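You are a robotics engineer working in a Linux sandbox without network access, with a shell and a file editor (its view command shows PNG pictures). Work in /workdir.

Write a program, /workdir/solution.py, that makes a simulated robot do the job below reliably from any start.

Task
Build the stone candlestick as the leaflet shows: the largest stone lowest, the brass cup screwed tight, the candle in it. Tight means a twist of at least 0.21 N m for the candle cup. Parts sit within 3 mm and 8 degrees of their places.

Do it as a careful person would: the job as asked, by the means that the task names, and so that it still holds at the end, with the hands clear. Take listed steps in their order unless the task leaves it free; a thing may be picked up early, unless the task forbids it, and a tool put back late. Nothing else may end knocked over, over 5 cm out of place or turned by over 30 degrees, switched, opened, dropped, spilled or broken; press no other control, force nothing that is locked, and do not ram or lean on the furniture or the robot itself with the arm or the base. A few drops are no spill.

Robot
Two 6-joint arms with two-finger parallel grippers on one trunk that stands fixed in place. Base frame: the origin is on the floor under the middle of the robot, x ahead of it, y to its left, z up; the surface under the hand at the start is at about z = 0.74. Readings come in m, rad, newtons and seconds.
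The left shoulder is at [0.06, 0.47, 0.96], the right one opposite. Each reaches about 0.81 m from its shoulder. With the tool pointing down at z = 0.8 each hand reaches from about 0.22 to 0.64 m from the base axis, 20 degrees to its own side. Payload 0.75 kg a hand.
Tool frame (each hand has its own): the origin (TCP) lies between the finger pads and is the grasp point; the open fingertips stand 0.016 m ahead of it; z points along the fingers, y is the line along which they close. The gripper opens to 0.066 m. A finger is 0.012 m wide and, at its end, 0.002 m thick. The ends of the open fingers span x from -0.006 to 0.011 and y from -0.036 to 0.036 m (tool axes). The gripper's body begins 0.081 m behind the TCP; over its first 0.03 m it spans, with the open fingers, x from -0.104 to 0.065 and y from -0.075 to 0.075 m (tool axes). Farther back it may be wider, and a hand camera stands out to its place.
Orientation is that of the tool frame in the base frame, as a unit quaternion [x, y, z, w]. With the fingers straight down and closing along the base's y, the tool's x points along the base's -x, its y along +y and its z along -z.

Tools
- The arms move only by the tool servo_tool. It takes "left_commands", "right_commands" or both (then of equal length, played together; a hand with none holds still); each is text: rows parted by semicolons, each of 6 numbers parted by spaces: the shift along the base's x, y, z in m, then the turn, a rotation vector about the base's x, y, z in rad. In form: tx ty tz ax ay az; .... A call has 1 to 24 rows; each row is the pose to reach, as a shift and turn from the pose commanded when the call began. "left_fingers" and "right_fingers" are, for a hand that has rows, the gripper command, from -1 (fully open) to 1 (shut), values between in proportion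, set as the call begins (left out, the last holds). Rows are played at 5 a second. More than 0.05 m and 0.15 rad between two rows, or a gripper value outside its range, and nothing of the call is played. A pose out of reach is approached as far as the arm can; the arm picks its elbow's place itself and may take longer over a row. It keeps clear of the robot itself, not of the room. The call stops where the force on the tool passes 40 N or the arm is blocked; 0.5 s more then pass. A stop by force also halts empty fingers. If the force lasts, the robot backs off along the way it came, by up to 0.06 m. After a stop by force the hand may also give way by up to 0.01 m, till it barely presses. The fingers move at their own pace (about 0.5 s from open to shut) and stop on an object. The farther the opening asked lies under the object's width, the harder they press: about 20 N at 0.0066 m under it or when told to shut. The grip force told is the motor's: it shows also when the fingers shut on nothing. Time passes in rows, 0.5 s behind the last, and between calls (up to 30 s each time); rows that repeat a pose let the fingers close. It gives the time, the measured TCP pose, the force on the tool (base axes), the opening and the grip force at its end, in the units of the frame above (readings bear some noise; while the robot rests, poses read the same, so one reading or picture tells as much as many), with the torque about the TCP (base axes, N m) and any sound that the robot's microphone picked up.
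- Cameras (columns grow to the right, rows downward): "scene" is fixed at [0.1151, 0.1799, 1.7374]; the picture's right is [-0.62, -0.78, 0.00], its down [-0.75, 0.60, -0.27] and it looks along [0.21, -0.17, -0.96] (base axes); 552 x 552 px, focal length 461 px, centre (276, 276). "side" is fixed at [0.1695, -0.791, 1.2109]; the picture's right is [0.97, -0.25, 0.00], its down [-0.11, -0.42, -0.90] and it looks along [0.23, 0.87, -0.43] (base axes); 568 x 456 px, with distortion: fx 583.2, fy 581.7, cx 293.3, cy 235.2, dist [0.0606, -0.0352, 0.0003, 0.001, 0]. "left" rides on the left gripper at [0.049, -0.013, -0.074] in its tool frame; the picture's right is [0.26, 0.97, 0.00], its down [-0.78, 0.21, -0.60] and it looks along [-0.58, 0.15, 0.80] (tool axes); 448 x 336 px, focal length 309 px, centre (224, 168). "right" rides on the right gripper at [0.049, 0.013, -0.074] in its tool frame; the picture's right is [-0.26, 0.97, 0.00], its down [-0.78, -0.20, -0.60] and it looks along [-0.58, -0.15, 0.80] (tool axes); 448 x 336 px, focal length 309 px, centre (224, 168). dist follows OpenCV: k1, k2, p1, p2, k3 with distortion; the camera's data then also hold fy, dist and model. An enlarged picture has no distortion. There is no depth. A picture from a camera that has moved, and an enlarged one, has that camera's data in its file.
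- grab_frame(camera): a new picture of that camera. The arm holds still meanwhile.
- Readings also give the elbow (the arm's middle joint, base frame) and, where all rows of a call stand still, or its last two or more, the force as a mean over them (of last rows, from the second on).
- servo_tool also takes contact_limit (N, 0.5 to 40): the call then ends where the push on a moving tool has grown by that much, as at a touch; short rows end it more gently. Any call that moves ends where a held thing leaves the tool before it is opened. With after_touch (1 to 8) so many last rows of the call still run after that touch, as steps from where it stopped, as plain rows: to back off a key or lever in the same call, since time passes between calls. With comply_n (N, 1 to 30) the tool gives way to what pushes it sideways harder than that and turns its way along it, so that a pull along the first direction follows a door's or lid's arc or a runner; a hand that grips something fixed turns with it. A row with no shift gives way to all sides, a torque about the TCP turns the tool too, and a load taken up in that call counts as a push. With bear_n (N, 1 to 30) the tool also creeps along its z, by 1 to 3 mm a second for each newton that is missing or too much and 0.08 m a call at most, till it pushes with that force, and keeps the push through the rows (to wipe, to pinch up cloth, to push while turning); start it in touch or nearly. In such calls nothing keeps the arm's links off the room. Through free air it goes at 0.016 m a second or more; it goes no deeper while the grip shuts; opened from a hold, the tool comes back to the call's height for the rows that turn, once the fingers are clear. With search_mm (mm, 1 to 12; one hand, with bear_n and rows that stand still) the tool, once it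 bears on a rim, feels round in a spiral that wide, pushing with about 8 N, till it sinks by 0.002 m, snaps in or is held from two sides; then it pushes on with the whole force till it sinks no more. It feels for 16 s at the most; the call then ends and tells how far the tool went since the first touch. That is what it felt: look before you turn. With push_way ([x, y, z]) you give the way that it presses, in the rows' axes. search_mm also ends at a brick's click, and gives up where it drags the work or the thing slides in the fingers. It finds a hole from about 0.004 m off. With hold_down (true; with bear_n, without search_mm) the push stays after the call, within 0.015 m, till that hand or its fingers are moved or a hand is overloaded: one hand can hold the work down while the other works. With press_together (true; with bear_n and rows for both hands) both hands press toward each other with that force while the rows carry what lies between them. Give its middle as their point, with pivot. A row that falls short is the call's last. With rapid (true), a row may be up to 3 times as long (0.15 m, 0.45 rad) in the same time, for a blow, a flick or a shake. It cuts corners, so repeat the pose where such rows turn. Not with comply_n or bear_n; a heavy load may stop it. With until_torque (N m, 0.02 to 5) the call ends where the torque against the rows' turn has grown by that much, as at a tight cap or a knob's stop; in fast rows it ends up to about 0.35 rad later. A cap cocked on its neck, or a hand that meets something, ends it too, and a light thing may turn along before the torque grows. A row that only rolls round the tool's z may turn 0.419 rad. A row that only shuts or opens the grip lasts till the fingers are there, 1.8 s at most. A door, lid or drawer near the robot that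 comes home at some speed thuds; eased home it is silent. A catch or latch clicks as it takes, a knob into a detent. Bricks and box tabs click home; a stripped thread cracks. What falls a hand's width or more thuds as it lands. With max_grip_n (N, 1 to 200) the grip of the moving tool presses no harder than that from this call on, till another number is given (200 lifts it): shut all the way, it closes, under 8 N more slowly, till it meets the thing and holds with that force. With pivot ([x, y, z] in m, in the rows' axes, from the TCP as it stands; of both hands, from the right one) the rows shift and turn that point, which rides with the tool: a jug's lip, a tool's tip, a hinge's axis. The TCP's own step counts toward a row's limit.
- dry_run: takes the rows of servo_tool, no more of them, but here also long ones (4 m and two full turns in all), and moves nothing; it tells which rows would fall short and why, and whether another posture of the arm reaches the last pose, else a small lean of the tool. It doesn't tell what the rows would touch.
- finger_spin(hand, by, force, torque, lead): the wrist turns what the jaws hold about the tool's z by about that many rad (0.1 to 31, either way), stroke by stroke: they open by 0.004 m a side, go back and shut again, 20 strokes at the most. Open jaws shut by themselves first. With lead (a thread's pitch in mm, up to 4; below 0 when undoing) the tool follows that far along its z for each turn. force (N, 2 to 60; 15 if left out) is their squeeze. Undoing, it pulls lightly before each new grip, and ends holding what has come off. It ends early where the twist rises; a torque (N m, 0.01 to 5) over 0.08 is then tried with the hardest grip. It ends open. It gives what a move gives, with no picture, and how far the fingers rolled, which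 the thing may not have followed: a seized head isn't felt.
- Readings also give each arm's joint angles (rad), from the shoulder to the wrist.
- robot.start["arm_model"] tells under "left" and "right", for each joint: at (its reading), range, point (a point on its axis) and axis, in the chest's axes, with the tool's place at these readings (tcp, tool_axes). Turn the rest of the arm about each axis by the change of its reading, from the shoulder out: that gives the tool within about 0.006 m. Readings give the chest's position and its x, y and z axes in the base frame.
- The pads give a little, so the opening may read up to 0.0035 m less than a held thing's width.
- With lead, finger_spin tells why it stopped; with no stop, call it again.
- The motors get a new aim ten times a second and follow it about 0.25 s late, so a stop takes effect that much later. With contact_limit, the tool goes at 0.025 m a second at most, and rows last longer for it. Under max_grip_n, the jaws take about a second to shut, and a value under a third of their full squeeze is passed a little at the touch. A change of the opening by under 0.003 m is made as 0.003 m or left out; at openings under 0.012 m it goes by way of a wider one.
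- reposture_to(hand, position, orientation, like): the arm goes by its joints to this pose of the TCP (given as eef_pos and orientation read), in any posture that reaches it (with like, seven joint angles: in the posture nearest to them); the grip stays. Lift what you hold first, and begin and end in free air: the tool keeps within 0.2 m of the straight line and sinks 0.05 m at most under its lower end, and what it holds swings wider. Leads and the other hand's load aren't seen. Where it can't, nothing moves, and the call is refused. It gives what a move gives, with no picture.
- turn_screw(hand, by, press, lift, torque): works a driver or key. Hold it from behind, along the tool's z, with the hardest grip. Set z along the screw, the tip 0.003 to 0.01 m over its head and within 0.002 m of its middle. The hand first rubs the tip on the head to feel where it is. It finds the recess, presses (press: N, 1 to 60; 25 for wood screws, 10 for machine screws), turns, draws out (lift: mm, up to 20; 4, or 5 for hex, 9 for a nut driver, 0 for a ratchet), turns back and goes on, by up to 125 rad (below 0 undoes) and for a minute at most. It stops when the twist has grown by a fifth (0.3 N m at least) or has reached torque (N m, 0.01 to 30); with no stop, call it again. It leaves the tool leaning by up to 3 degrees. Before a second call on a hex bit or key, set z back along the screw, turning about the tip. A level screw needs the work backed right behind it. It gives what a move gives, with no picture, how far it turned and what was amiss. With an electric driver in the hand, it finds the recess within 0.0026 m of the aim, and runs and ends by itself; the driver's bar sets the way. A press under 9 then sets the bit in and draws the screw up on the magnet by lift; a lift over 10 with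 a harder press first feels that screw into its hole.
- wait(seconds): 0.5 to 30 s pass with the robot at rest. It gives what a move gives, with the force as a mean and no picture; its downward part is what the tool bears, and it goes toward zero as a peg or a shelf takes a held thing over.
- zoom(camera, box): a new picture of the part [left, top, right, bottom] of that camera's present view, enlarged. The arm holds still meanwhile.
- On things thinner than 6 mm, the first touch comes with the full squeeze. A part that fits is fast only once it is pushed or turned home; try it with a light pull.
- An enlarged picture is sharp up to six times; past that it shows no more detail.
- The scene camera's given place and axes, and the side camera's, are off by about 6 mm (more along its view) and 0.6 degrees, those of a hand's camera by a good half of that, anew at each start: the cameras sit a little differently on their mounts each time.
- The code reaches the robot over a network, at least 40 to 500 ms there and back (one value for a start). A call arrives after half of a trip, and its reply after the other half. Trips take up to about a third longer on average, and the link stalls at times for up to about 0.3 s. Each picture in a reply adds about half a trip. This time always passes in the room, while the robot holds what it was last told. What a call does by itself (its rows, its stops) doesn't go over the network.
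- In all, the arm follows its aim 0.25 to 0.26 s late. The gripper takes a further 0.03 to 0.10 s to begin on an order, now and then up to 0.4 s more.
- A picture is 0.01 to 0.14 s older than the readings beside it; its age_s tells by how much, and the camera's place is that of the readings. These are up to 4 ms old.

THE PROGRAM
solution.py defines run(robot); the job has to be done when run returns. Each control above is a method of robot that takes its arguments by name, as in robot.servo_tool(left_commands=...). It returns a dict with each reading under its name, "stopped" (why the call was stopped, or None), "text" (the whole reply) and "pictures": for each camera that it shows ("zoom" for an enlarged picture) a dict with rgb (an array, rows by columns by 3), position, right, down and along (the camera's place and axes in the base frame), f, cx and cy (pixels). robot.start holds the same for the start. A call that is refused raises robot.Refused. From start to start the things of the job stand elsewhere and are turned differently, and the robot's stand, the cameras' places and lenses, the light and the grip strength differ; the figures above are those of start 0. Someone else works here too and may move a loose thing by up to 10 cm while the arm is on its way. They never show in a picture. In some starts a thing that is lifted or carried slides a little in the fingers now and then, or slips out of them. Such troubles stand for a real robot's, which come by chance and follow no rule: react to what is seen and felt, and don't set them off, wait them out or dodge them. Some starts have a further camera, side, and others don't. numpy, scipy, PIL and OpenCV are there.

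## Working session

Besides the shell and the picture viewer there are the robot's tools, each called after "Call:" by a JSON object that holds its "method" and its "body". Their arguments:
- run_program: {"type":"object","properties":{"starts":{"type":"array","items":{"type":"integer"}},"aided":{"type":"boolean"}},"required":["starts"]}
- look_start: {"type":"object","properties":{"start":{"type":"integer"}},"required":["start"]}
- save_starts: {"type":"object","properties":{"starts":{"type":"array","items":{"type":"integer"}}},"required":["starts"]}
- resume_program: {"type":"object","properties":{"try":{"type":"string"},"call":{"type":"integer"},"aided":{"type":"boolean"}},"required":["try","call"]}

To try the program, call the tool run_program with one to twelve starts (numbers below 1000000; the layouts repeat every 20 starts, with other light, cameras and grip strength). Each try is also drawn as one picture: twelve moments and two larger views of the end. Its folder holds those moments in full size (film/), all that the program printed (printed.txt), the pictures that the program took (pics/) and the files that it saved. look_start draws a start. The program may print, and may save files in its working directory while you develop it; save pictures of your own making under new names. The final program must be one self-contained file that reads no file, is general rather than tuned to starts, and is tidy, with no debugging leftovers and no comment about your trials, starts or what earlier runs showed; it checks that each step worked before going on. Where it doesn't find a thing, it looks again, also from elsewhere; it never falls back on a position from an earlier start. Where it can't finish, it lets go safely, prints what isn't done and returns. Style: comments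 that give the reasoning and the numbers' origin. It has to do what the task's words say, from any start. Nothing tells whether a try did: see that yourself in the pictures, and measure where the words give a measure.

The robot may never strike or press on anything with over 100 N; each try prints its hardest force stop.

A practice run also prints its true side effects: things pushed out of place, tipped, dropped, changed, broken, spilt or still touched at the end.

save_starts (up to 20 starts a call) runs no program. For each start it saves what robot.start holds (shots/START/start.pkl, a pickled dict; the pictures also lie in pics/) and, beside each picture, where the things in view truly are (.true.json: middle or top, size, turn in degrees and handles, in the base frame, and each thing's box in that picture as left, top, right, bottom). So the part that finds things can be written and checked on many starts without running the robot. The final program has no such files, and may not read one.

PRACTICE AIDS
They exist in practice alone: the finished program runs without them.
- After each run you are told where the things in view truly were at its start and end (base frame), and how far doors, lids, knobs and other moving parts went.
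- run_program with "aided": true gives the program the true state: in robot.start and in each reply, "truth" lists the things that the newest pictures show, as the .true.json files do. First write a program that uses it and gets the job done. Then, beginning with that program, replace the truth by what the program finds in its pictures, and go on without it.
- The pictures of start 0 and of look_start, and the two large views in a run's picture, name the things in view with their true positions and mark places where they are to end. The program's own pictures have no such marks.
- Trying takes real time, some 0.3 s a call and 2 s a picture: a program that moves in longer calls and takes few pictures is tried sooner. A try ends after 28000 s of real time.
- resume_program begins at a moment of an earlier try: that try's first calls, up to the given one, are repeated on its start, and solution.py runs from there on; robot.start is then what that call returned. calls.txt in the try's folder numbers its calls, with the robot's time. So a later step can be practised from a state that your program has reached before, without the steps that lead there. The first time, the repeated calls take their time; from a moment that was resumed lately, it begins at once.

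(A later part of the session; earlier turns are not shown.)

```bash
cd /workdir && cat src/d0_scene.py src/d_arm.py
```

```text
# ------------------------------------------------------------------------------------------------- the table
# The front edge of the plate that the arms stand on.
BASE_PLATE = np.array([(0.18, y, z) for y in np.arange(-0.65, 0.65, 0.02) for z in (0.79, 0.82, 0.85)])


class Scene:
    """Where everything is, in the scene camera's frame; the arms are gauged to agree with it."""

    def __init__(self, robot):
        self.robot, self.whole = robot, robot.start["pictures"]["scene"]
        self.plinth, self.parts = kit()
        self.boards = self.ground = np.zeros(GRID.shape[:2], bool)
        self.clutter, self.random = [BASE_PLATE], np.random.default_rng(0)

    def tiles(self):
        """Three enlarged pictures that cover the work area, at about 1 mm to a pixel."""
        whole, size = View(self.whole, camera_pose(self.whole)), np.array(np.shape(self.whole["rgb"])[1::-1])
        views = []
        for right, left in ((-0.55, -0.1), (-0.22, 0.22), (0.1, 0.58)):
            corners = np.clip(whole.pixels(box((0.21, right, 0.76), (0.66, left, 0.76))), 0, size)
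            half = size / 2 * np.clip((np.ptp(corners, axis=0) / size).max(), 0.2, 1)
            middle = np.clip((corners.min(0) + corners.max(0)) / 2, half, size - half)
            picture = self.robot.zoom(camera="scene", box=[*map(float, middle - half), *map(float, middle + half)])
            views.append(View(picture["pictures"]["zoom"], camera_pose(picture["pictures"]["zoom"])))
        return views

    def shadow(self, part, eye, height):
        """The cells that a part covers when a picture from this eye is laid flat at this height."""
        points = carry(part.pose, part.skin)
        flat = eye + (points - eye) * ((height - eye[2]) / (points[:, 2:] - eye[2]))
        if part is self.plinth:
            low = part.skin[:, 2] < PLINTH_TOP + 0.001
            return cells_within(np.vstack([flat[low], points[low]])) | cells_within(flat[~low])
        return cells_within(flat)

    def grounded(self, part, pose, eye):
        """From a metre away a part's distance and tilt are less sure than the table's height."""
        if lean(pose) < 0.5:
            height, axes = TABLE + part.rest, turn(z=heading(pose))
        else:
            height, axes = TABLE + 0.004 - (part.skin @ pose[2, :3]).min(), pose[:3, :3]
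        return frame(eye + (pose[:3, 3] - eye) * (height - eye[2]) / (pose[2, 3] - eye[2]), axes)

    def survey(self, only=None, held=None):
        """Finds the loose parts again, the boards, and whatever else stands on the table; or only one part."""
        look = Look(self.tiles())
        eye, taken = look.views[0].eye, np.zeros(GRID.shape[:2], bool)
        allowed = (GRID[..., 0] < 0.68) & (np.abs(GRID[..., 1]) < 0.6)
        for view in look.views[:3 * (not only)]: keep('tile', view)  # dev
        for part in [only] if only else [self.plinth] + self.parts:
            if not part.built and part is not held:
                fit = part.search(look, allowed & ~taken)
                if part is not self.plinth:
                    part.pose = self.grounded(part, fit.pose, eye) if fit else None
                elif fit:
                    self.move_plinth(self.grounded(part, fit.pose, eye))
                else:
                    raise Trouble("the plinth is not to be seen")
            if part.pose is not None:
                taken |= self.shadow(part, eye, TABLE + 0.02)
        if not only:
            self.chart(look, eye)
            for part in self.parts:
                if isinstance(part.shape, Stone) and part.pose is not None and not part.built:
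                    part.pose[2, 3] = self.floor(part.pose[:3, 3]) + part.half[2]

    def move_plinth(self, pose):
        """Gives the plinth a new pose, by the least turn that its four like sides allow; the stack goes along."""
        if self.plinth.pose is not None:
            pose = squared(pose, self.plinth.pose)
            for part in self.parts:
                if part.built:
                    part.pose = pose @ inverse(self.plinth.pose) @ part.pose
        self.plinth.pose = pose

    def chart(self, look, eye):
        """Maps the boards, the bare ground that a part can be put on, and the clutter to keep away from."""
        tone, source = look.flat(TABLE + 0.004)
        parts = np.zeros(GRID.shape[:2], bool)
        for part in [self.plinth] + self.parts:
            if part.pose is not None:
                parts |= grown(self.shadow(part, eye, TABLE + 0.004), 0.006)
        blue = likeness(tone, BOARD_TONE - [0.08, 0, 0], (0.25, 0.07, 0.07)) > 0.2
        self.boards = np.zeros_like(blue)
        for patch in patches(disc_mean(blue, 0.004) > 0.6, 0.008):
            corners = cv2.boxPoints(cv2.minAreaRect(GRID[patch].astype(np.float32)))
            self.boards |= grown(cells_within(corners), CELL)
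        wood = disc_mean(likeness(tone, (-0.05, 0, 0), (0.16, 0.035, 0.045)) > 0.1, 0.006) > 0.5
        # Specks are shadows.
        self.ground = ~np.any(patches(disc_mean(wood | self.boards | parts, 0.006) < 0.5, 0.001), axis=0)
        # Before the table's front edge there is only the floor; what else is no ground stands on the table.
        other = ~self.ground & (source >= 0) & (GRID[..., 0] > 0.3)
        self.clutter = [BASE_PLATE]
        for patch in patches(disc_mean(other, 0.008) > 0.5, 0.001):
            patch = cells_within(GRID[patch])
            rim = GRID[::4, ::4][(patch & grown(~patch, 0.008))[::4, ::4]]
            # In the middle it is the leaflet, 0.27 m high and leaning back; at the sides lie low cloths.
            top, back = (0.27, 0.3) if np.abs(GRID[patch][:, 1]).min() < 0.25 else (0.07, 0.0)
            self.clutter += [np.c_[rim + [back * z, 0], np.full(len(rim), TABLE + z)] for z in np.arange(0, top, 0.02)]

    def footprint(self, part, pose=None):
        return cells_within(carry(part.pose if pose is None else pose, part.skin))

    def floor(self, points):
        return TABLE + BOARD_HEIGHT * self.boards[cell_of(points)]

    def obstacles(self, *without):
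        return np.vstack(self.clutter + [carry(part.pose, part.skin) for part in [self.plinth] + self.parts
                                         if part.pose is not None and part not in without])


def squared(pose, like):
    """A pose, turned by the quarter turns that bring its heading nearest to another's."""
    return pose @ frame(axes=turn(z=round(wrap(heading(like) - heading(pose)) / (np.pi / 2)) * np.pi / 2))


def patches(mask, area):
    """The connected pieces of a mask that have at least this area."""
    count, labels, stats, _ = cv2.connectedComponentsWithStats(mask.astype(np.uint8))
    return [labels == index for index in range(1, count) if stats[index, cv2.CC_STAT_AREA] * CELL ** 2 > area]


# ------------------------------------------------------------------------------------------------- the arms

class Chain:
    """An arm's geometry.  Its six angles are: the heading of the arm's plane, the upper arm's lean from the
    vertical, the elbow's bend, and the wrist's roll, pitch and second roll."""

    def __init__(self, model, chest):
        points = np.array(model["point"])
        self.shoulder = points[1] + chest
        self.upper, self.fore = norm(points[3] - points[1]), norm(points[5] - points[3])
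        self.hand = norm(model["tcp"] - points[5])

    def pose(self, angles):
        plane = turn(z=angles[0])
        forearm = plane @ turn(y=angles[1] + angles[2])
        axes = forearm @ turn(z=angles[3]) @ turn(y=angles[4]) @ turn(z=angles[5])
        elbow = self.shoulder + plane @ turn(y=angles[1])[:, 2] * self.upper
        return frame(elbow + forearm[:, 2] * self.fore + axes[:, 2] * self.hand, axes)

    def angles(self, pose):
        """The angles for a pose, elbow up and wrist bent down; out of reach the elbow comes out straight."""
        wrist = pose[:3, 3] - pose[:3, 2] * self.hand - self.shoulder
        cosine = (wrist @ wrist - self.upper ** 2 - self.fore ** 2) / (2 * self.upper * self.fore)
        bend = np.arccos(np.clip(cosine, -1, 1))
        bearing = np.arctan2(wrist[1], wrist[0])
        leaning = (np.arctan2(np.hypot(*wrist[:2]), wrist[2])
                   - np.arctan2(self.fore * np.sin(bend), self.upper + self.fore * np.cos(bend)))
        rest = (turn(z=bearing) @ turn(y=leaning + bend)).T @ pose[:3, :3]
        return np.array([bearing, leaning, bend, np.arctan2(rest[1, 2], rest[0, 2]),
                         np.arccos(np.clip(rest[2, 2], -1, 1)), np.arctan2(rest[2, 1], -rest[2, 0])])


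class Errors:
    """What lies between an arm's readings and the truth: an offset in each joint, the camera's seat on the hand
    and the arm's seat on the trunk.  The usual sizes follow the task sheet (2 to 6 degrees in all, mostly in the
    wrist; 3 mm and 0.35 degrees for a hand camera)."""
    usual = np.r_[np.radians([1.5, 0.7, 1.0, 3.0, 1.5, 2.0]), [0.003] * 3, [0.006] * 3, 0.02, 0.02, 0.005,
                  [0.003] * 2]

    def __init__(self, chain, mount, values=np.zeros(17)):
        self.chain, self.told_mount, self.values = chain, mount, values
        self.mount = nudged(mount, values[6:12])
        seat = frame(chain.shoulder)
        self.seat = nudged(seat, np.r_[values[12:], 0]) @ inverse(seat)

    def true(self, reading):
        angles = self.chain.angles(reading)
        return self.seat @ self.chain.pose(angles + self.values[:6]) @ inverse(self.chain.pose(angles)) @ reading

    def camera(self, reading):
        return self.true(reading) @ self.mount

    def reading(self, pose):
        """The reading at which the tool truly has this pose."""
        local = inverse(self.seat) @ pose
        angles = self.chain.angles(local)
        return self.chain.pose(angles - self.values[:6]) @ inverse(self.chain.pose(angles)) @ local

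    def fitted(self, fingers, sightings, gauge):
        """The errors that explain how the camera sees its own fingers and a gauge whose pose is known, and how
        badly each sighting of the gauge still fits.  fingers is a Fit in the tool's frame; a sighting is the
        tool's reading, the camera pose that was assumed, and the gauge's Fit in that picture."""
        def weights(fit):       # no fit is trusted beyond 0.2 mm and 0.06 degrees
            return np.linalg.cholesky(np.linalg.inv(fit.spread + np.diag([0.0002] * 3 + [0.001] * 3) ** 2)).T

        terms = [(None, inverse(self.mount) @ fingers.pose, np.eye(4), weights(fingers))]
        terms += [(reading, inverse(camera) @ fit.pose, gauge, weights(fit)) for reading, camera, fit in sightings]

        def misses(scaled):
            errors = Errors(self.chain, self.told_mount, scaled * self.usual)
            return [weight @ step_between((errors.mount if reading is None else errors.camera(reading)) @ seen, true)
                    for reading, seen, true, weight in terms]

        found = least_squares(lambda x: np.concatenate(misses(x) + [x]), self.values / self.usual).x
        return Errors(self.chain, self.told_mount, found * self.usual), norm(np.array(misses(found)))[1:]


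WIDE_OPEN = 0.066
# The hand as boxes in the tool's frame (low corner, high corner), with y counted outward from the middle: the
# palm, the camera, the motor behind, and the wrist.  From the task sheet and from pictures of the hand.
HAND = np.array([[(-0.025, 0, -0.17), (0.020, 0.075, -0.081)], [(0.020, 0, -0.125), (0.072, 0.036, -0.070)],
                 [(-0.105, 0, -0.18), (-0.055, 0.040, -0.105)], [(-0.055, 0, -0.24), (0.035, 0.045, -0.125)]])
# A finger in slices from its tip back, with y counted outward from its pad.
FINGER = np.array([[(-0.0015, 0, 0.011), (0.009, 0.004, 0.0156)], [(-0.006, 0, 0.004), (0.011, 0.007, 0.011)],
                   [(-0.009, 0.001, -0.006), (0.013, 0.012, 0.004)], [(-0.014, 0.002, -0.018), (0.016, 0.017, -0.006)],
                   [(-0.018, 0.003, -0.03), (0.018, 0.022, -0.018)], [(-0.022, 0.004, -0.081), (0.022, 0.042, -0.03)]])


class Arm:
    """One arm.  Poses are true ones in the scene's frame, unless they are called readings."""

    def __init__(self, robot, side, scene):
        self.robot, self.side, self.scene, self.outward = robot, side, scene, 1 if side == "left" else -1
        self.chain = Chain(robot.start["arm_model"][side], np.array(robot.start["chest position"]))
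        self.note(robot.start)
        self.errors = Errors(self.chain, inverse(self.reading) @ camera_pose(robot.start["pictures"][side]))
        self.held = self.grip = None        # the part in the fingers, and its pose in the tool's frame
        self.other = None

    def note(self, reply):
        axes = Rotation.from_quat(reply[self.side + "_orientation"]).as_matrix()
        self.reading, self.gap = frame(reply[self.side + "_eef_pos"], axes), reply[self.side + "_finger_gap"]
        return reply

    @property
    def pose(self):
        return self.errors.true(self.reading)

    def bearing(self, point):
        return np.arctan2(*(point - self.chain.shoulder)[1::-1])

    def hide_in(self, view, whole=True):
        """Masks this hand, or only its fingers, in a view."""
        palm = [box(low * [1, 0, 1] - high * [0, 1, 0], high) for low, high in HAND] if whole else []
        for block in [*Fingers(self.gap).wedges(2.1 if whole else 1.7), *palm]:
            view.hide(carry(self.pose, block), round(view.focal / (300 if whole else 80)) + 1)

    # ---- what the arm can do

    def strain(self, pose):
        """0 for an easy posture, rising to 1 where a joint is at its limit or the elbow all but straight."""
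        _, leaning, bend, roll, pitch, spin = self.chain.angles(self.errors.reading(pose))
        return max(0, 1 - min((bend - 0.3) / 0.4, (2.8 - bend) / 0.3, (1.4 - leaning) / 0.1, (2.4 - abs(roll)) / 0.6,
                              (pitch - 0.25) / 0.3, (2.17 - pitch) / 0.15, (2.98 - abs(spin)) / 0.4))

    def in_reach(self, pose):
        """The pose, drawn level toward the shoulder as far as it takes to leave the elbow a little bent."""
        wrist = self.errors.reading(pose) @ [0, 0, -self.chain.hand, 1]
        out = wrist[:3] - self.chain.shoulder
        most = np.sqrt(max((0.975 * (self.chain.upper + self.chain.fore)) ** 2 - out[2] ** 2, 0.01))
        return shifted(pose, np.r_[unit(out[:2]) * min(most - norm(out[:2]), 0), 0])

    def room(self, pose, gap, obstacles, load=None):
        """The least distance from the fingers, the rest of the hand, the forearm and a load (points in the
        tool's frame) to the obstacles and the ground."""
        boxes = np.vstack([HAND + [[-0.003] * 3, [0.003] * 3], FINGER + [0, gap / 2, 0]])
        local = carry(inverse(pose), obstacles)
        local = local[norm(local - [0, 0, -0.09]) < 0.2]
        folded = np.c_[local[:, 0], np.abs(local[:, 1]), local[:, 2]]
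        gaps = [norm(np.maximum(np.maximum(boxes[:, :1] - folded, folded - boxes[:, 1:]), 0)).min(initial=1)]
        corners = boxes[:, box((0, 0, 0), (1, 1, 1)).astype(int), np.arange(3)].reshape(-1, 3)
        corners = np.vstack([corners, corners * [1, -1, 1]])
        if load is not None:
            gaps.append(norm(np.maximum(np.maximum(load.min(0) - local, local - load.max(0)), 0)).min(initial=1))
            corners = np.vstack([corners, load])
        corners = carry(pose, corners)
        gaps.append((corners[:, 2] - self.scene.floor(corners)).min())
        wrist, tall = carry(pose, [0, 0, -self.chain.hand]), obstacles[obstacles[:, 2] > 0.84]
        for back in (0.05, 0.1, 0.15):          # the forearm, 0.04 m in radius, rises from the wrist to the elbow
            gaps.append(norm(tall - wrist - back * unit(self.chain.shoulder - wrist)).min(initial=1) - 0.04)
        return min(gaps)

    # ---- moving

    def servo(self, steps, gap=None, **options):
        options[self.side + "_commands"] = ";".join(" ".join(f"{value:.5f}" for value in row) for row in steps)
        if gap is not None:
            options[self.side + "_fingers"] = float(np.clip(1 - 2 * gap / WIDE_OPEN, -1, 1))
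        reply = self.note(self.robot.servo_tool(**options))
        if self.held and "left the tool" in (reply["stopped"] or ""):
            raise self.lost()
        if "force" in (reply["stopped"] or ""):
            raise Trouble(f"the {self.side} hand met something on its way")
        return reply

    def lost(self):
        part, self.held = self.held, None
        return Trouble(f"the {part.name} slipped out of the fingers")

    def fingers(self, gap, **options):
        return self.servo(np.zeros((4, 6)), gap, **options)

    def follow(self, readings, gap=None):
        """Plays a list of readings as rows.  They count from where the arm is, so its lag is carried along."""
        for first in range(0, len(readings), 22):
            origin = readings[first - 1] if first else self.reading
            self.servo([step_between(origin, reading) for reading in readings[first:first + 22]], gap)

    def straight(self, start, end, stride):
        step = step_between(start, end)
        count = int(max(norm(step[:3]) / stride, norm(step[3:]) / (4 * stride))) + 1
        return [self.errors.reading(nudged(start, step * share)) for share in eased(count)]

    def swing(self, start, end, stride):
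        """Between two poses by the joints, so that the wrist never winds past its stop."""
        a, b = (self.chain.angles(self.errors.reading(pose)) for pose in (start, end))
        poses = [self.chain.pose(a + share * (b - a)) for share in np.linspace(0, 1, 13)]
        steps = np.array([step_between(*pair) for pair in zip(poses, poses[1:])])
        count = int(12 * max(norm(steps[:, :3]).max() / stride, norm(steps[:, 3:]).max() / (4 * stride))) + 1
        return [self.chain.pose(a + share * (b - a)) for share in eased(count)]

    def steer(self, target, within=0.002, tries=4, stride=0.015):
        """Goes straight to a pose.  The soft joints leave the tool short of it, so the rest is asked for again."""
        for _ in range(tries):
            self.follow(self.straight(self.pose, target, stride))
            miss = step_between(self.pose, target)
            if norm(miss[:3]) < within and norm(miss[3:]) < 8 * within:
                return True
        return False

    def travel(self, target, within=0.004, gap=None):
        """Up, across at the lowest height that clears everything by 25 mm, and down; the fingers go to a gap."""
        start, obstacles = self.pose, self.scene.obstacles(self.held)
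        load = None if self.held is None else carry(self.grip, self.held.skin)
        stride = 0.03 if self.held is None else 0.02
        for height in np.arange(0.82, 1.13, 0.03):
            ends = [self.in_reach(shifted(pose, UP * max(height - pose[2, 3], 0))) for pose in (start, target)]
            way = [self.errors.true(reading) for reading in self.swing(*ends, 0.03)]
            if all(self.room(pose, max(gap or 0, self.gap), obstacles, load) > 0.025 for pose in ends[:1] + way):
                break
        if ends[0][2, 3] > start[2, 3] + 0.002:
            self.steer(ends[0], 0.008, stride=stride)
        self.follow(self.swing(self.pose, ends[1], stride), gap)
        if not self.steer(target, within, stride=stride) and norm(self.pose[:3, 3] - target[:3, 3]) > 0.02:
            raise Trouble(f"the {self.side} hand did not get where it was sent")

    def park(self):
        """Out to the side, where the arm hides nothing from the scene camera; with a load, low over the table."""
        place = (0.38, 0.54 * self.outward, 0.93) if self.held else (0.25, 0.62 * self.outward, 1.03)
        target = frame(place, turn(z=0.7 * self.outward * (self.held is None)) @ DOWN)
        if norm(self.pose[:3, 3] - target[:3, 3]) > 0.03:
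            self.travel(target, 0.02)

    def rates(self):
        """The tool's step for a turn of each joint, as columns."""
        angles = self.chain.angles(self.reading)
        here = self.chain.pose(angles)
        return np.array([step_between(here, self.chain.pose(angles + 1e-5 * each)) / 1e-5 for each in np.eye(6)]).T

    def land(self, target, point=np.zeros(3), within=0.0006, tries=4):
        """Comes down on a pose so that a point in the tool's frame is where it should be, sideways to a fraction
        of a millimetre.  The joints stick, so small corrections get lost; but their lag repeats to 0.5 mm when a
        move does.  So the same loop, 40 mm up, a little aside and down, is made again with the last miss taken off."""
        for _ in range(tries):
            miss = step_between(self.pose, target)
            aside, top = self.rates() @ [0.012, 0, 0, 0.03, 0, 0.03], miss + np.r_[UP * 0.04, 0, 0, 0]
            count = int(max(norm((top + aside)[:3]) / 0.02, norm((top + aside)[3:]) / 0.08)) + 1
            self.servo([(top + aside) * share for share in np.linspace(0, 1, count + 1)[1:]]
                       + [miss + (top - miss) * share + aside * max(2 * share - 1, 0)
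                          for share in (0.9, 0.7, 0.5, 0.3, 0.15, 0.05, 0)])
            off = carry(self.pose, point) - carry(target, point)
            trace('   land', mm(off))  # dev
            if norm(off[:2]) < within and -0.003 < off[2] < 0.004:
                return True
        return False

    def settle(self, target):
        """The last millimetres down to a pose, in steps that are too short to overshoot much."""
        for _ in range(4):
            height = self.pose[2, 3] - target[2, 3]
            if height > 0.001:
                self.servo([np.r_[-UP * min(height, 0.004) * share, 0, 0, 0] for share in (0.5, 1)])

    def sink(self, depth, stride):
        """Straight down, without corrections, which would only strain against the rod."""
        self.follow(self.straight(self.pose, shifted(self.pose, -UP * depth), stride))

    def wiggle(self, depth, radius=0.002, count=24, period=6):
        """Down by depth while the wrist leads the tool round small circles.  That frees a part that cants."""
        wrist = self.rates()[:, 3:5]
        shares = np.arange(1, count + 1) / count
        radii = radius * np.clip(np.minimum(shares / 0.3, (1 - shares) / 0.12), 0, 1)
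        circles = ring(period)[np.arange(count) % period, :2] * radii[:, None]
        return self.servo(circles @ np.linalg.pinv(wrist[:2], 0.1).T @ wrist.T - np.outer(shares, np.r_[UP * depth, 0, 0, 0]))

    # ---- seeing

    def look(self, points=None):
        """A picture from the hand's camera, enlarged round these points if any, with the fingers masked."""
        picture = self.robot.start["pictures"][self.side]
        size, area = np.array(np.shape(picture["rgb"])[1::-1]), None
        if points is not None:
            pixels = View(picture, self.errors.camera(self.reading)).pixels(points)
            half = size / 2 * np.clip(((np.ptp(pixels, axis=0) + 24) / size).max(), 0.25, 1)
            middle = np.clip((pixels.min(0) + pixels.max(0)) / 2, half, size - half)
            area = [*map(float, middle - half), *map(float, middle + half)] if half[0] < 0.45 * size[0] else None
        if area:
            picture = self.robot.zoom(camera=self.side, box=area)["pictures"]["zoom"]
        else:
            picture = self.robot.grab_frame(camera=self.side)["pictures"][self.side]
        # The camera's place comes with more digits than the tool's, and from the picture's own moment.
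        self.reading = camera_pose(picture) @ inverse(self.errors.told_mount)
        view = View(picture, self.errors.camera(self.reading))
        view.reading, view.tool = self.reading, self.pose
        self.hide_in(view, whole=False)
        return view


def eased(count):
    """Shares of a move for its rows: count at full speed, with a slower one at each end."""
    speeds = np.r_[0.45, np.ones(count - 1), 0.55] if count > 1 else np.ones(1)
    return np.cumsum(speeds) / speeds.sum()
```

```bash
cd /workdir && cat src/e_gauge.py src/f_hand.py; cat dev/hook.py dev/build.py
```

```text
# ------------------------------------------------------------------------------------------------- gauging an arm

def aimed(arm, point, distance, axes):
    """The tool's pose with these axes that has a point in the middle of the camera's picture."""
    return frame(point - axes @ carry(arm.errors.mount, UP * distance), axes)


def viewpoints(arm, aim, count, distances, swing, lowest, trait):
    """Tool poses from which the camera sees a point, as unlike in some trait as the arm's reach allows.  They are
    drawn by chance, so a second try looks from elsewhere."""
    obstacles, random, poses = arm.scene.obstacles(), arm.scene.random, []
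    for _ in range(80 * count):
        axes = turn(*random.uniform(-0.45, 0.45, 2)) @ turn(z=arm.bearing(aim) + random.uniform(-swing, swing)) @ DOWN
        pose = aimed(arm, aim, random.uniform(*distances), axes)
        if pose[2, 3] > lowest and arm.strain(pose) < 0.8:
            poses.append(pose)
    traits, chosen = np.array([trait(pose) for pose in poses]), []
    apart = 9 + norm(traits - traits.mean(0)) if poses else np.zeros(0)
    while len(chosen) < count and apart.max(initial=0) > 0:
        index = apart.argmax()
        if arm.room(poses[index], WIDE_OPEN, obstacles) > 0.03:
            chosen.append(poses[index])
            apart = np.minimum(apart, norm(traits - traits[index]))
        apart[index] = 0
    return sorted(chosen, key=lambda pose: arm.chain.angles(pose)[5])


def sight_plinth(plinth, view):
    """The plinth as one picture shows it, when the camera's own pose may be degrees off."""
    found = plinth.search(Look([view]), norm(GRID - plinth.pose[:2, 3]) < 0.08, loose=True)
    return found and Fit(plinth.shape, squared(found.pose, plinth.pose), [view], [0.02] * 3 + [0.1] * 3, 0.002)


def gauge(arm):
    """Finds the arm's errors from pictures of the plinth, which has to stand still through all of them."""
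    scene, plinth = arm.scene, arm.scene.plinth
    before, sightings, views = plinth.pose, [], []
    # The hand stays 6 cm over the rod's tip, in case the plinth is moved meanwhile.
    for pose in viewpoints(arm, plinth.pose[:3, 3] + UP * 0.05, 6, (0.24, 0.34), 1.5, TABLE + ROD_TOP + 0.06,
                           lambda pose: arm.chain.angles(pose) * [2, 2, 1, 1.5, 1.5, 0.7]):
        arm.travel(pose, 0.02, WIDE_OPEN)
        view = arm.look()
        views.append(View(dict(rgb=view.rgb, f=view.focal, cx=view.centre[0], cy=view.centre[1]), arm.errors.mount))
        keep('gauge', view, fit=plinth.pose)  # dev
        fit = sight_plinth(plinth, view)
        if fit and fit.match > 0.6:
            sightings.append((view.reading, view.pose, fit))
    arm.park()
    scene.survey(plinth)
    if norm(plinth.pose[:3, 3] - before[:3, 3]) > 0.003:
        raise Trouble("the plinth was moved while the arm was gauged")
    fingers = Fit(Fingers(arm.gap), np.eye(4), views, [0.004] * 3 + [0.008] * 3, 0.008)
    while len(sightings) >= 4 and fingers.match > 0.6:
        errors, misses = arm.errors.fitted(fingers, sightings, before)
        if misses.max() < 5:        # in standard deviations; a good sighting has 1 to 3
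            arm.errors = errors
            return misses
        sightings.pop(misses.argmax())
    raise Trouble(f"the {arm.side} camera's pictures of the plinth do not agree")


# ------------------------------------------------------------------------------------------------- taking hold
PAD = np.array([0.003, 0.0, 0.009])     # where a part is met, in the tool's frame: 7 mm behind the fingertips
PLAY = 0.0004                           # what is left of an arm's errors once it is gauged


def waist(part, closing):
    """For fingers that close along this line in a part's frame: the middle between the points where they meet
    it, its width there, and how far these points are from lying opposite one another."""
    ends = np.outer([1, -1], unit(closing * [1, 1, 0]))
    width = part.shape.reach(ends).sum()
    if not isinstance(part.shape, Stone):
        return UP * part.hold, width, 0.0
    touches = part.shape.touch(ends)
    return touches.mean(0), width, norm(np.cross(touches[0] - touches[1], ends[0]))


def opening(part, grip):
    return min(waist(part, grip[1, :3])[1] + 0.013, WIDE_OPEN)


def holds(part):
    """The ways to hold a part, cheapest first: a cost, the hand's slant, and the part's pose in the tool's frame.
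    A pitch above 0 lowers the camera's side of the hand.  A stone may be taken with a roll as well."""
    rolls, choices = (0, -0.15, 0.15, -0.3, 0.3) if isinstance(part.shape, Stone) else (0,), []
    for closing in np.arange(16) * np.pi / 8:
        middle, width, skew = waist(part, turn(z=closing)[:, 0])
        # Both points of touch have to lie on the pads, and the open fingers need 4 mm a side.
        if skew > 0.01 or width > WIDE_OPEN - 0.008:
            continue
        for pitch, roll in itertools.product((0, 0.15, 0.3, 0.45, 0.6, 0.8, -0.2, -0.4, -0.8), rolls):
            axes = turn(z=closing - np.pi / 2) @ turn(y=-pitch) @ turn(x=roll) @ DOWN
            # The cup has to sit on the wrist's own axis, and the fingertips stay 2.5 mm above any part's foot.
            tool = frame(middle - axes @ (PAD * [part.name != "cup", 1, 1]), axes)
            low = carry(tool, Fingers.tip)[:, 2].min() + part.half[2]
            cost = 2 * pitch ** 2 + 5 * abs(roll) + 200 * skew + 100 * (width - 2 * part.half[1])
            choices.append((cost, (pitch, roll), inverse(shifted(tool, UP * max(0.0025 - low, 0)))))
    return sorted(choices, key=lambda choice: choice[0])


def effort(arm, poses, gap, obstacles, least_room=0.001):
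    """A cost for passing through some tool poses, from the joints' strain and the want of room; or infinity."""
    strain = max(arm.strain(pose) for pose in poses)
    room = min(arm.room(pose, gap, obstacles) for pose in poses) if strain < 1 else 0
    return 1.5 * strain ** 2 + least_room / room if room > least_room else np.inf


def above_ground(arm, tool, gap):
    """How far a tool pose has to be raised for the fingertips to clear the table and the boards."""
    return max(0.0016 - arm.room(tool, gap, np.zeros((0, 3))), 0)


def examine(arm, part):
    """Two close views from different sides give a part's place, its tilt, and which way round a stone lies."""
    views = []
    for pose in viewpoints(arm, part.pose[:3, 3], 2, (0.17, 0.22), 0.7, TABLE + 0.08,
                           lambda pose: pose[:3, :3] @ arm.errors.mount[:3, 2]):
        arm.travel(pose, 0.02, WIDE_OPEN)
        views.append(arm.look())
    if len(views) < 2:
        raise Trouble(f"the {part.name} lies where no hand can look at it")
    ways = [turn(z=way) @ turn(*tilt) for way in (0, np.pi) for tilt in ((0, 0), *(0.25 * ring(4)[:, :2]))]
    fits = [Fit(part.shape, part.pose @ frame(axes=way), views, part.doubt(0.006, 0.004), 0.01, PLAY)
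            for way in (ways if isinstance(part.shape, Stone) else ways[:1])]
    fit = max(fits, key=lambda each: each.match)
    trace('  examine', part.name, np.round(fit.matches, 2), st(part.pose, fit.pose), 'at', mm(fit.pose[:3, 3]), 'lean', np.degrees(lean(fit.pose)).round())  # dev
    for view in views: keep('exam', view, part=part.name, fit=fit.pose)  # dev
    if min(fit.matches) < 0.5:
        raise Trouble(f"the {part.name} is not where it was")
    part.pose = fit.pose
    return views


def take(arm, part, grip, views):
    """Comes down on a part, looking again on the way, grips it and lifts it clear of its place."""
    arm.travel(shifted(part.pose @ inverse(grip), UP * 0.035), 0.008, opening(part, grip))
    for _ in range(4):
        view = arm.look()
        fit = Fit(part.shape, part.pose, views + [view], part.doubt(0.003, 0.002), 0.004, PLAY)
        trace('  near', np.round(fit.matches, 2), st(part.pose, fit.pose))  # dev
        keep('near', view, part=part.name, fit=fit.pose)  # dev
        if fit.matches[-1] < 0.4:
            raise Trouble(f"the {part.name} is not where it was")
        part.pose = fit.pose
        target = part.pose @ inverse(grip)
        if norm(carry(target, PAD) - carry(arm.pose, PAD)) < 0.0025:
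            break
        arm.land(shifted(target, UP * 0.003), PAD, 0.001)
        arm.settle(target)
    else:
        raise Trouble(f"the fingers do not get round the {part.name}")
    # The closing fingers push the part to their middle.
    grip = inverse(arm.pose) @ part.pose
    middle = carry(grip, waist(part, grip[1, :3])[0])
    trace('  waist in tool', mm(middle))  # dev
    arm.held, arm.grip, part.pose = part, shifted(grip, [0, -middle[1], 0]), None
    arm.fingers(0.0)
    # Pegs and the candle's ring hold a part for the first 20 mm, so those are taken slowly and straight up.
    arm.steer(shifted(arm.pose, UP * 0.03), 0.006, stride=0.004)
    in_hand(arm)


def in_hand(arm):
    """Measures how the part sits in the fingers.  Held at two points it may slide, or pivot about their line."""
    part = arm.held
    middle, width, _ = waist(part, arm.grip[1, :3])
    if arm.gap < width - 0.01:
        raise arm.lost()
    view, pivot, best = arm.look(), frame(carry(arm.grip, middle)), None
    for angle, slide in itertools.product((0, -0.15, 0.15, -0.3, 0.3, -0.5, 0.5), (0, 0.006)):
        guess = view.tool @ pivot @ frame(axes=turn(y=angle)) @ inverse(pivot) @ arm.grip
        fit = Fit(part.shape, shifted(guess, -UP * slide), [view], [0.0015] * 3 + [0.06] * 3, 0.003, PLAY / 4)
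        best = fit if best is None or fit.match > best.match + 0.03 else best
        if best.match > 0.85:
            break
    trace('  in hand', round(best.match, 2), st(arm.grip, inverse(view.tool) @ best.pose), 'gap', mm(arm.gap))  # dev
    keep('held', view, part=part.name, fit=best.pose)  # dev
    if best.match < 0.4:
        raise Trouble(f"the {part.name} does not sit in the fingers as it should")
    arm.grip = inverse(view.tool) @ best.pose
    return best.pose


def release(arm):
    """Opens the fingers, and leaves the part where it is."""
    part = arm.held
    part.pose, arm.held = arm.pose @ arm.grip, None
    arm.fingers(opening(part, arm.grip))
# ---- dev hooks
import pickle, time, traceback, zlib, base64
np.set_printoptions(precision=2, suppress=True, linewidth=200)
DEV = []; SPY = []
class Spy:
    def __init__(s, robot): s.r = robot; s.start = robot.start; s.Refused = robot.Refused; s.truth = {}; s.n = 0; s.t = 0; s.note(robot.start); SPY.append(s); s.log = open('trace.txt', 'w')
    def note(s, r):
        s.t = r.get('time_s', s.t)
        for t in r.get('truth') or []:
            n = t['name']
            k = {86:'grey stone',75:'white stone',66:'red stone',56:'tan stone',46:'black stone'}.get(round(max(t['size'])*1000), n) if n == 'drilled stone' else {'slate plinth':'plinth','wooden collar':'collar','candle cup':'cup'}.get(n, n)
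            s.truth[k] = t
    def __getattr__(s, k):
        def f(**a):
            r = getattr(s.r, k)(**a); s.note(r); s.n += 1
            if 'time_s' in r and 'left_eef_pos' in r or 'right_eef_pos' in r: s.last = r
            if r.get('stopped'): trace('  [stopped: %s]' % r['stopped'][:150])
            return r
        return f
def trace(*a):
    s = SPY[0]; line = ' '.join(' '.join(str(x).split()) if not isinstance(x, str) else x for x in a).replace('[ ', '[')
    s.log.write('%d %s\n' % (s.n, line)); s.log.flush()
    if 'TROUBLE' in line or 'MISSED' in line: print(s.n, line.strip())
def keep(tag, view, **k):
    ok, png = cv2.imencode('.png', view.rgb); n = k.get('part', 'plinth'); s = SPY[0]
    DEV.append(dict(tag=tag, n=s.n, png=png, pic=dict(f=view.focal, cx=view.centre[0], cy=view.centre[1]), pose=view.pose, open=np.packbits(view.open > 0), tool=getattr(view, 'tool', None), truth=s.truth.get(n), tplinth=s.truth.get('plinth'), plinth=JOB[0].plinth.pose if JOB else None, **k))
    t = s.truth.get(n)
    if t and tag in ('side', 'placed'): trace('      truth', mm(np.array(t['centre']) - [*s.truth['plinth']['centre'][:2], 0]), 'tilt', t.get('tilt'))
def mm(v): return (np.asarray(v) * 1000).round(1)
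def st(a, b): d = step_between(a, b); return '%s mm %s deg' % (' '.join(str(mm(d[:3])).split()), ' '.join(str(np.degrees(d[3:]).round(1)).split()))
JOB = []
RESUME = None
def checkpoint(job):
    s = SPY[0]; sc = job.scene; st0 = {k: v for k, v in s.start.items() if k != 'pictures'}
    st0['pictures'] = {c: {k: (np.zeros_like(v) if k == 'rgb' else v) for k, v in p.items()} for c, p in s.start['pictures'].items()}
    d = dict(n=s.n, start=st0, maps=(sc.boards, sc.ground, sc.clutter), built=job.plinth.shape.built, parts=[(p.pose, p.built) for p in [job.plinth] + job.parts],
             arms=[(a.errors.values, a.reading, a.gap, job.gauged.get(a), a.held and a.held.name, a.grip) for a in job.arms])
    open('ck%d.z' % s.n, 'wb').write(zlib.compress(pickle.dumps(d)))
def restore(robot):
    d = pickle.loads(zlib.decompress(base64.b64decode(RESUME))); robot.start = d['start']; robot.n = d['n']; job = Job(robot); sc = job.scene
    sc.boards, sc.ground, sc.clutter = d['maps']; job.plinth.shape.built = d['built']
    for p, (q, b) in zip([job.plinth] + job.parts, d['parts']): p.pose, p.built = q, b
    for a, (v, r, g, at, held, grip) in zip(job.arms, d['arms']):
        a.errors = Errors(a.chain, a.errors.told_mount, v); a.reading, a.gap, a.grip = r, g, grip; a.held = next((p for p in job.parts if p.name == held), None)
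        if at is not None: job.gauged[a] = at
    return job
def run(robot):
    robot = Spy(robot); t0 = time.time()
    try:
        job = restore(robot) if RESUME else Job(robot); JOB.append(job); main(job); print('done', robot.n, round(time.time() - t0))
    except Exception: e = traceback.format_exc(); trace(e); print(e.splitlines()[-1])
    pickle.dump(DEV, open('dev.pkl', 'wb'))
def main(job): job.build()
import glob,sys,os,base64
src=''.join(open(f).read() for f in sorted(glob.glob('/workdir/src/*.py')))
open('/workdir/dev/sol.py','w').write(src+'\ndef trace(*a, **k): pass\nkeep=mm=st=checkpoint=trace\n')
if len(sys.argv)>1:
    if sys.argv[1]=='final': src=''.join(l for l in src.splitlines(True) if not l.rstrip().endswith('# dev'))
    extra='' if sys.argv[1]=='final' else ''.join('\n\n'+(open(f'/workdir/dev/{a}.py').read() if not a.endswith('.z') else 'RESUME = %r\n'%base64.b64encode(open(a,'rb').read())) for a in sys.argv[1:])
    open('/workdir/solution.py','w').write(src+extra)
print(len(src.splitlines()),'lines')
```

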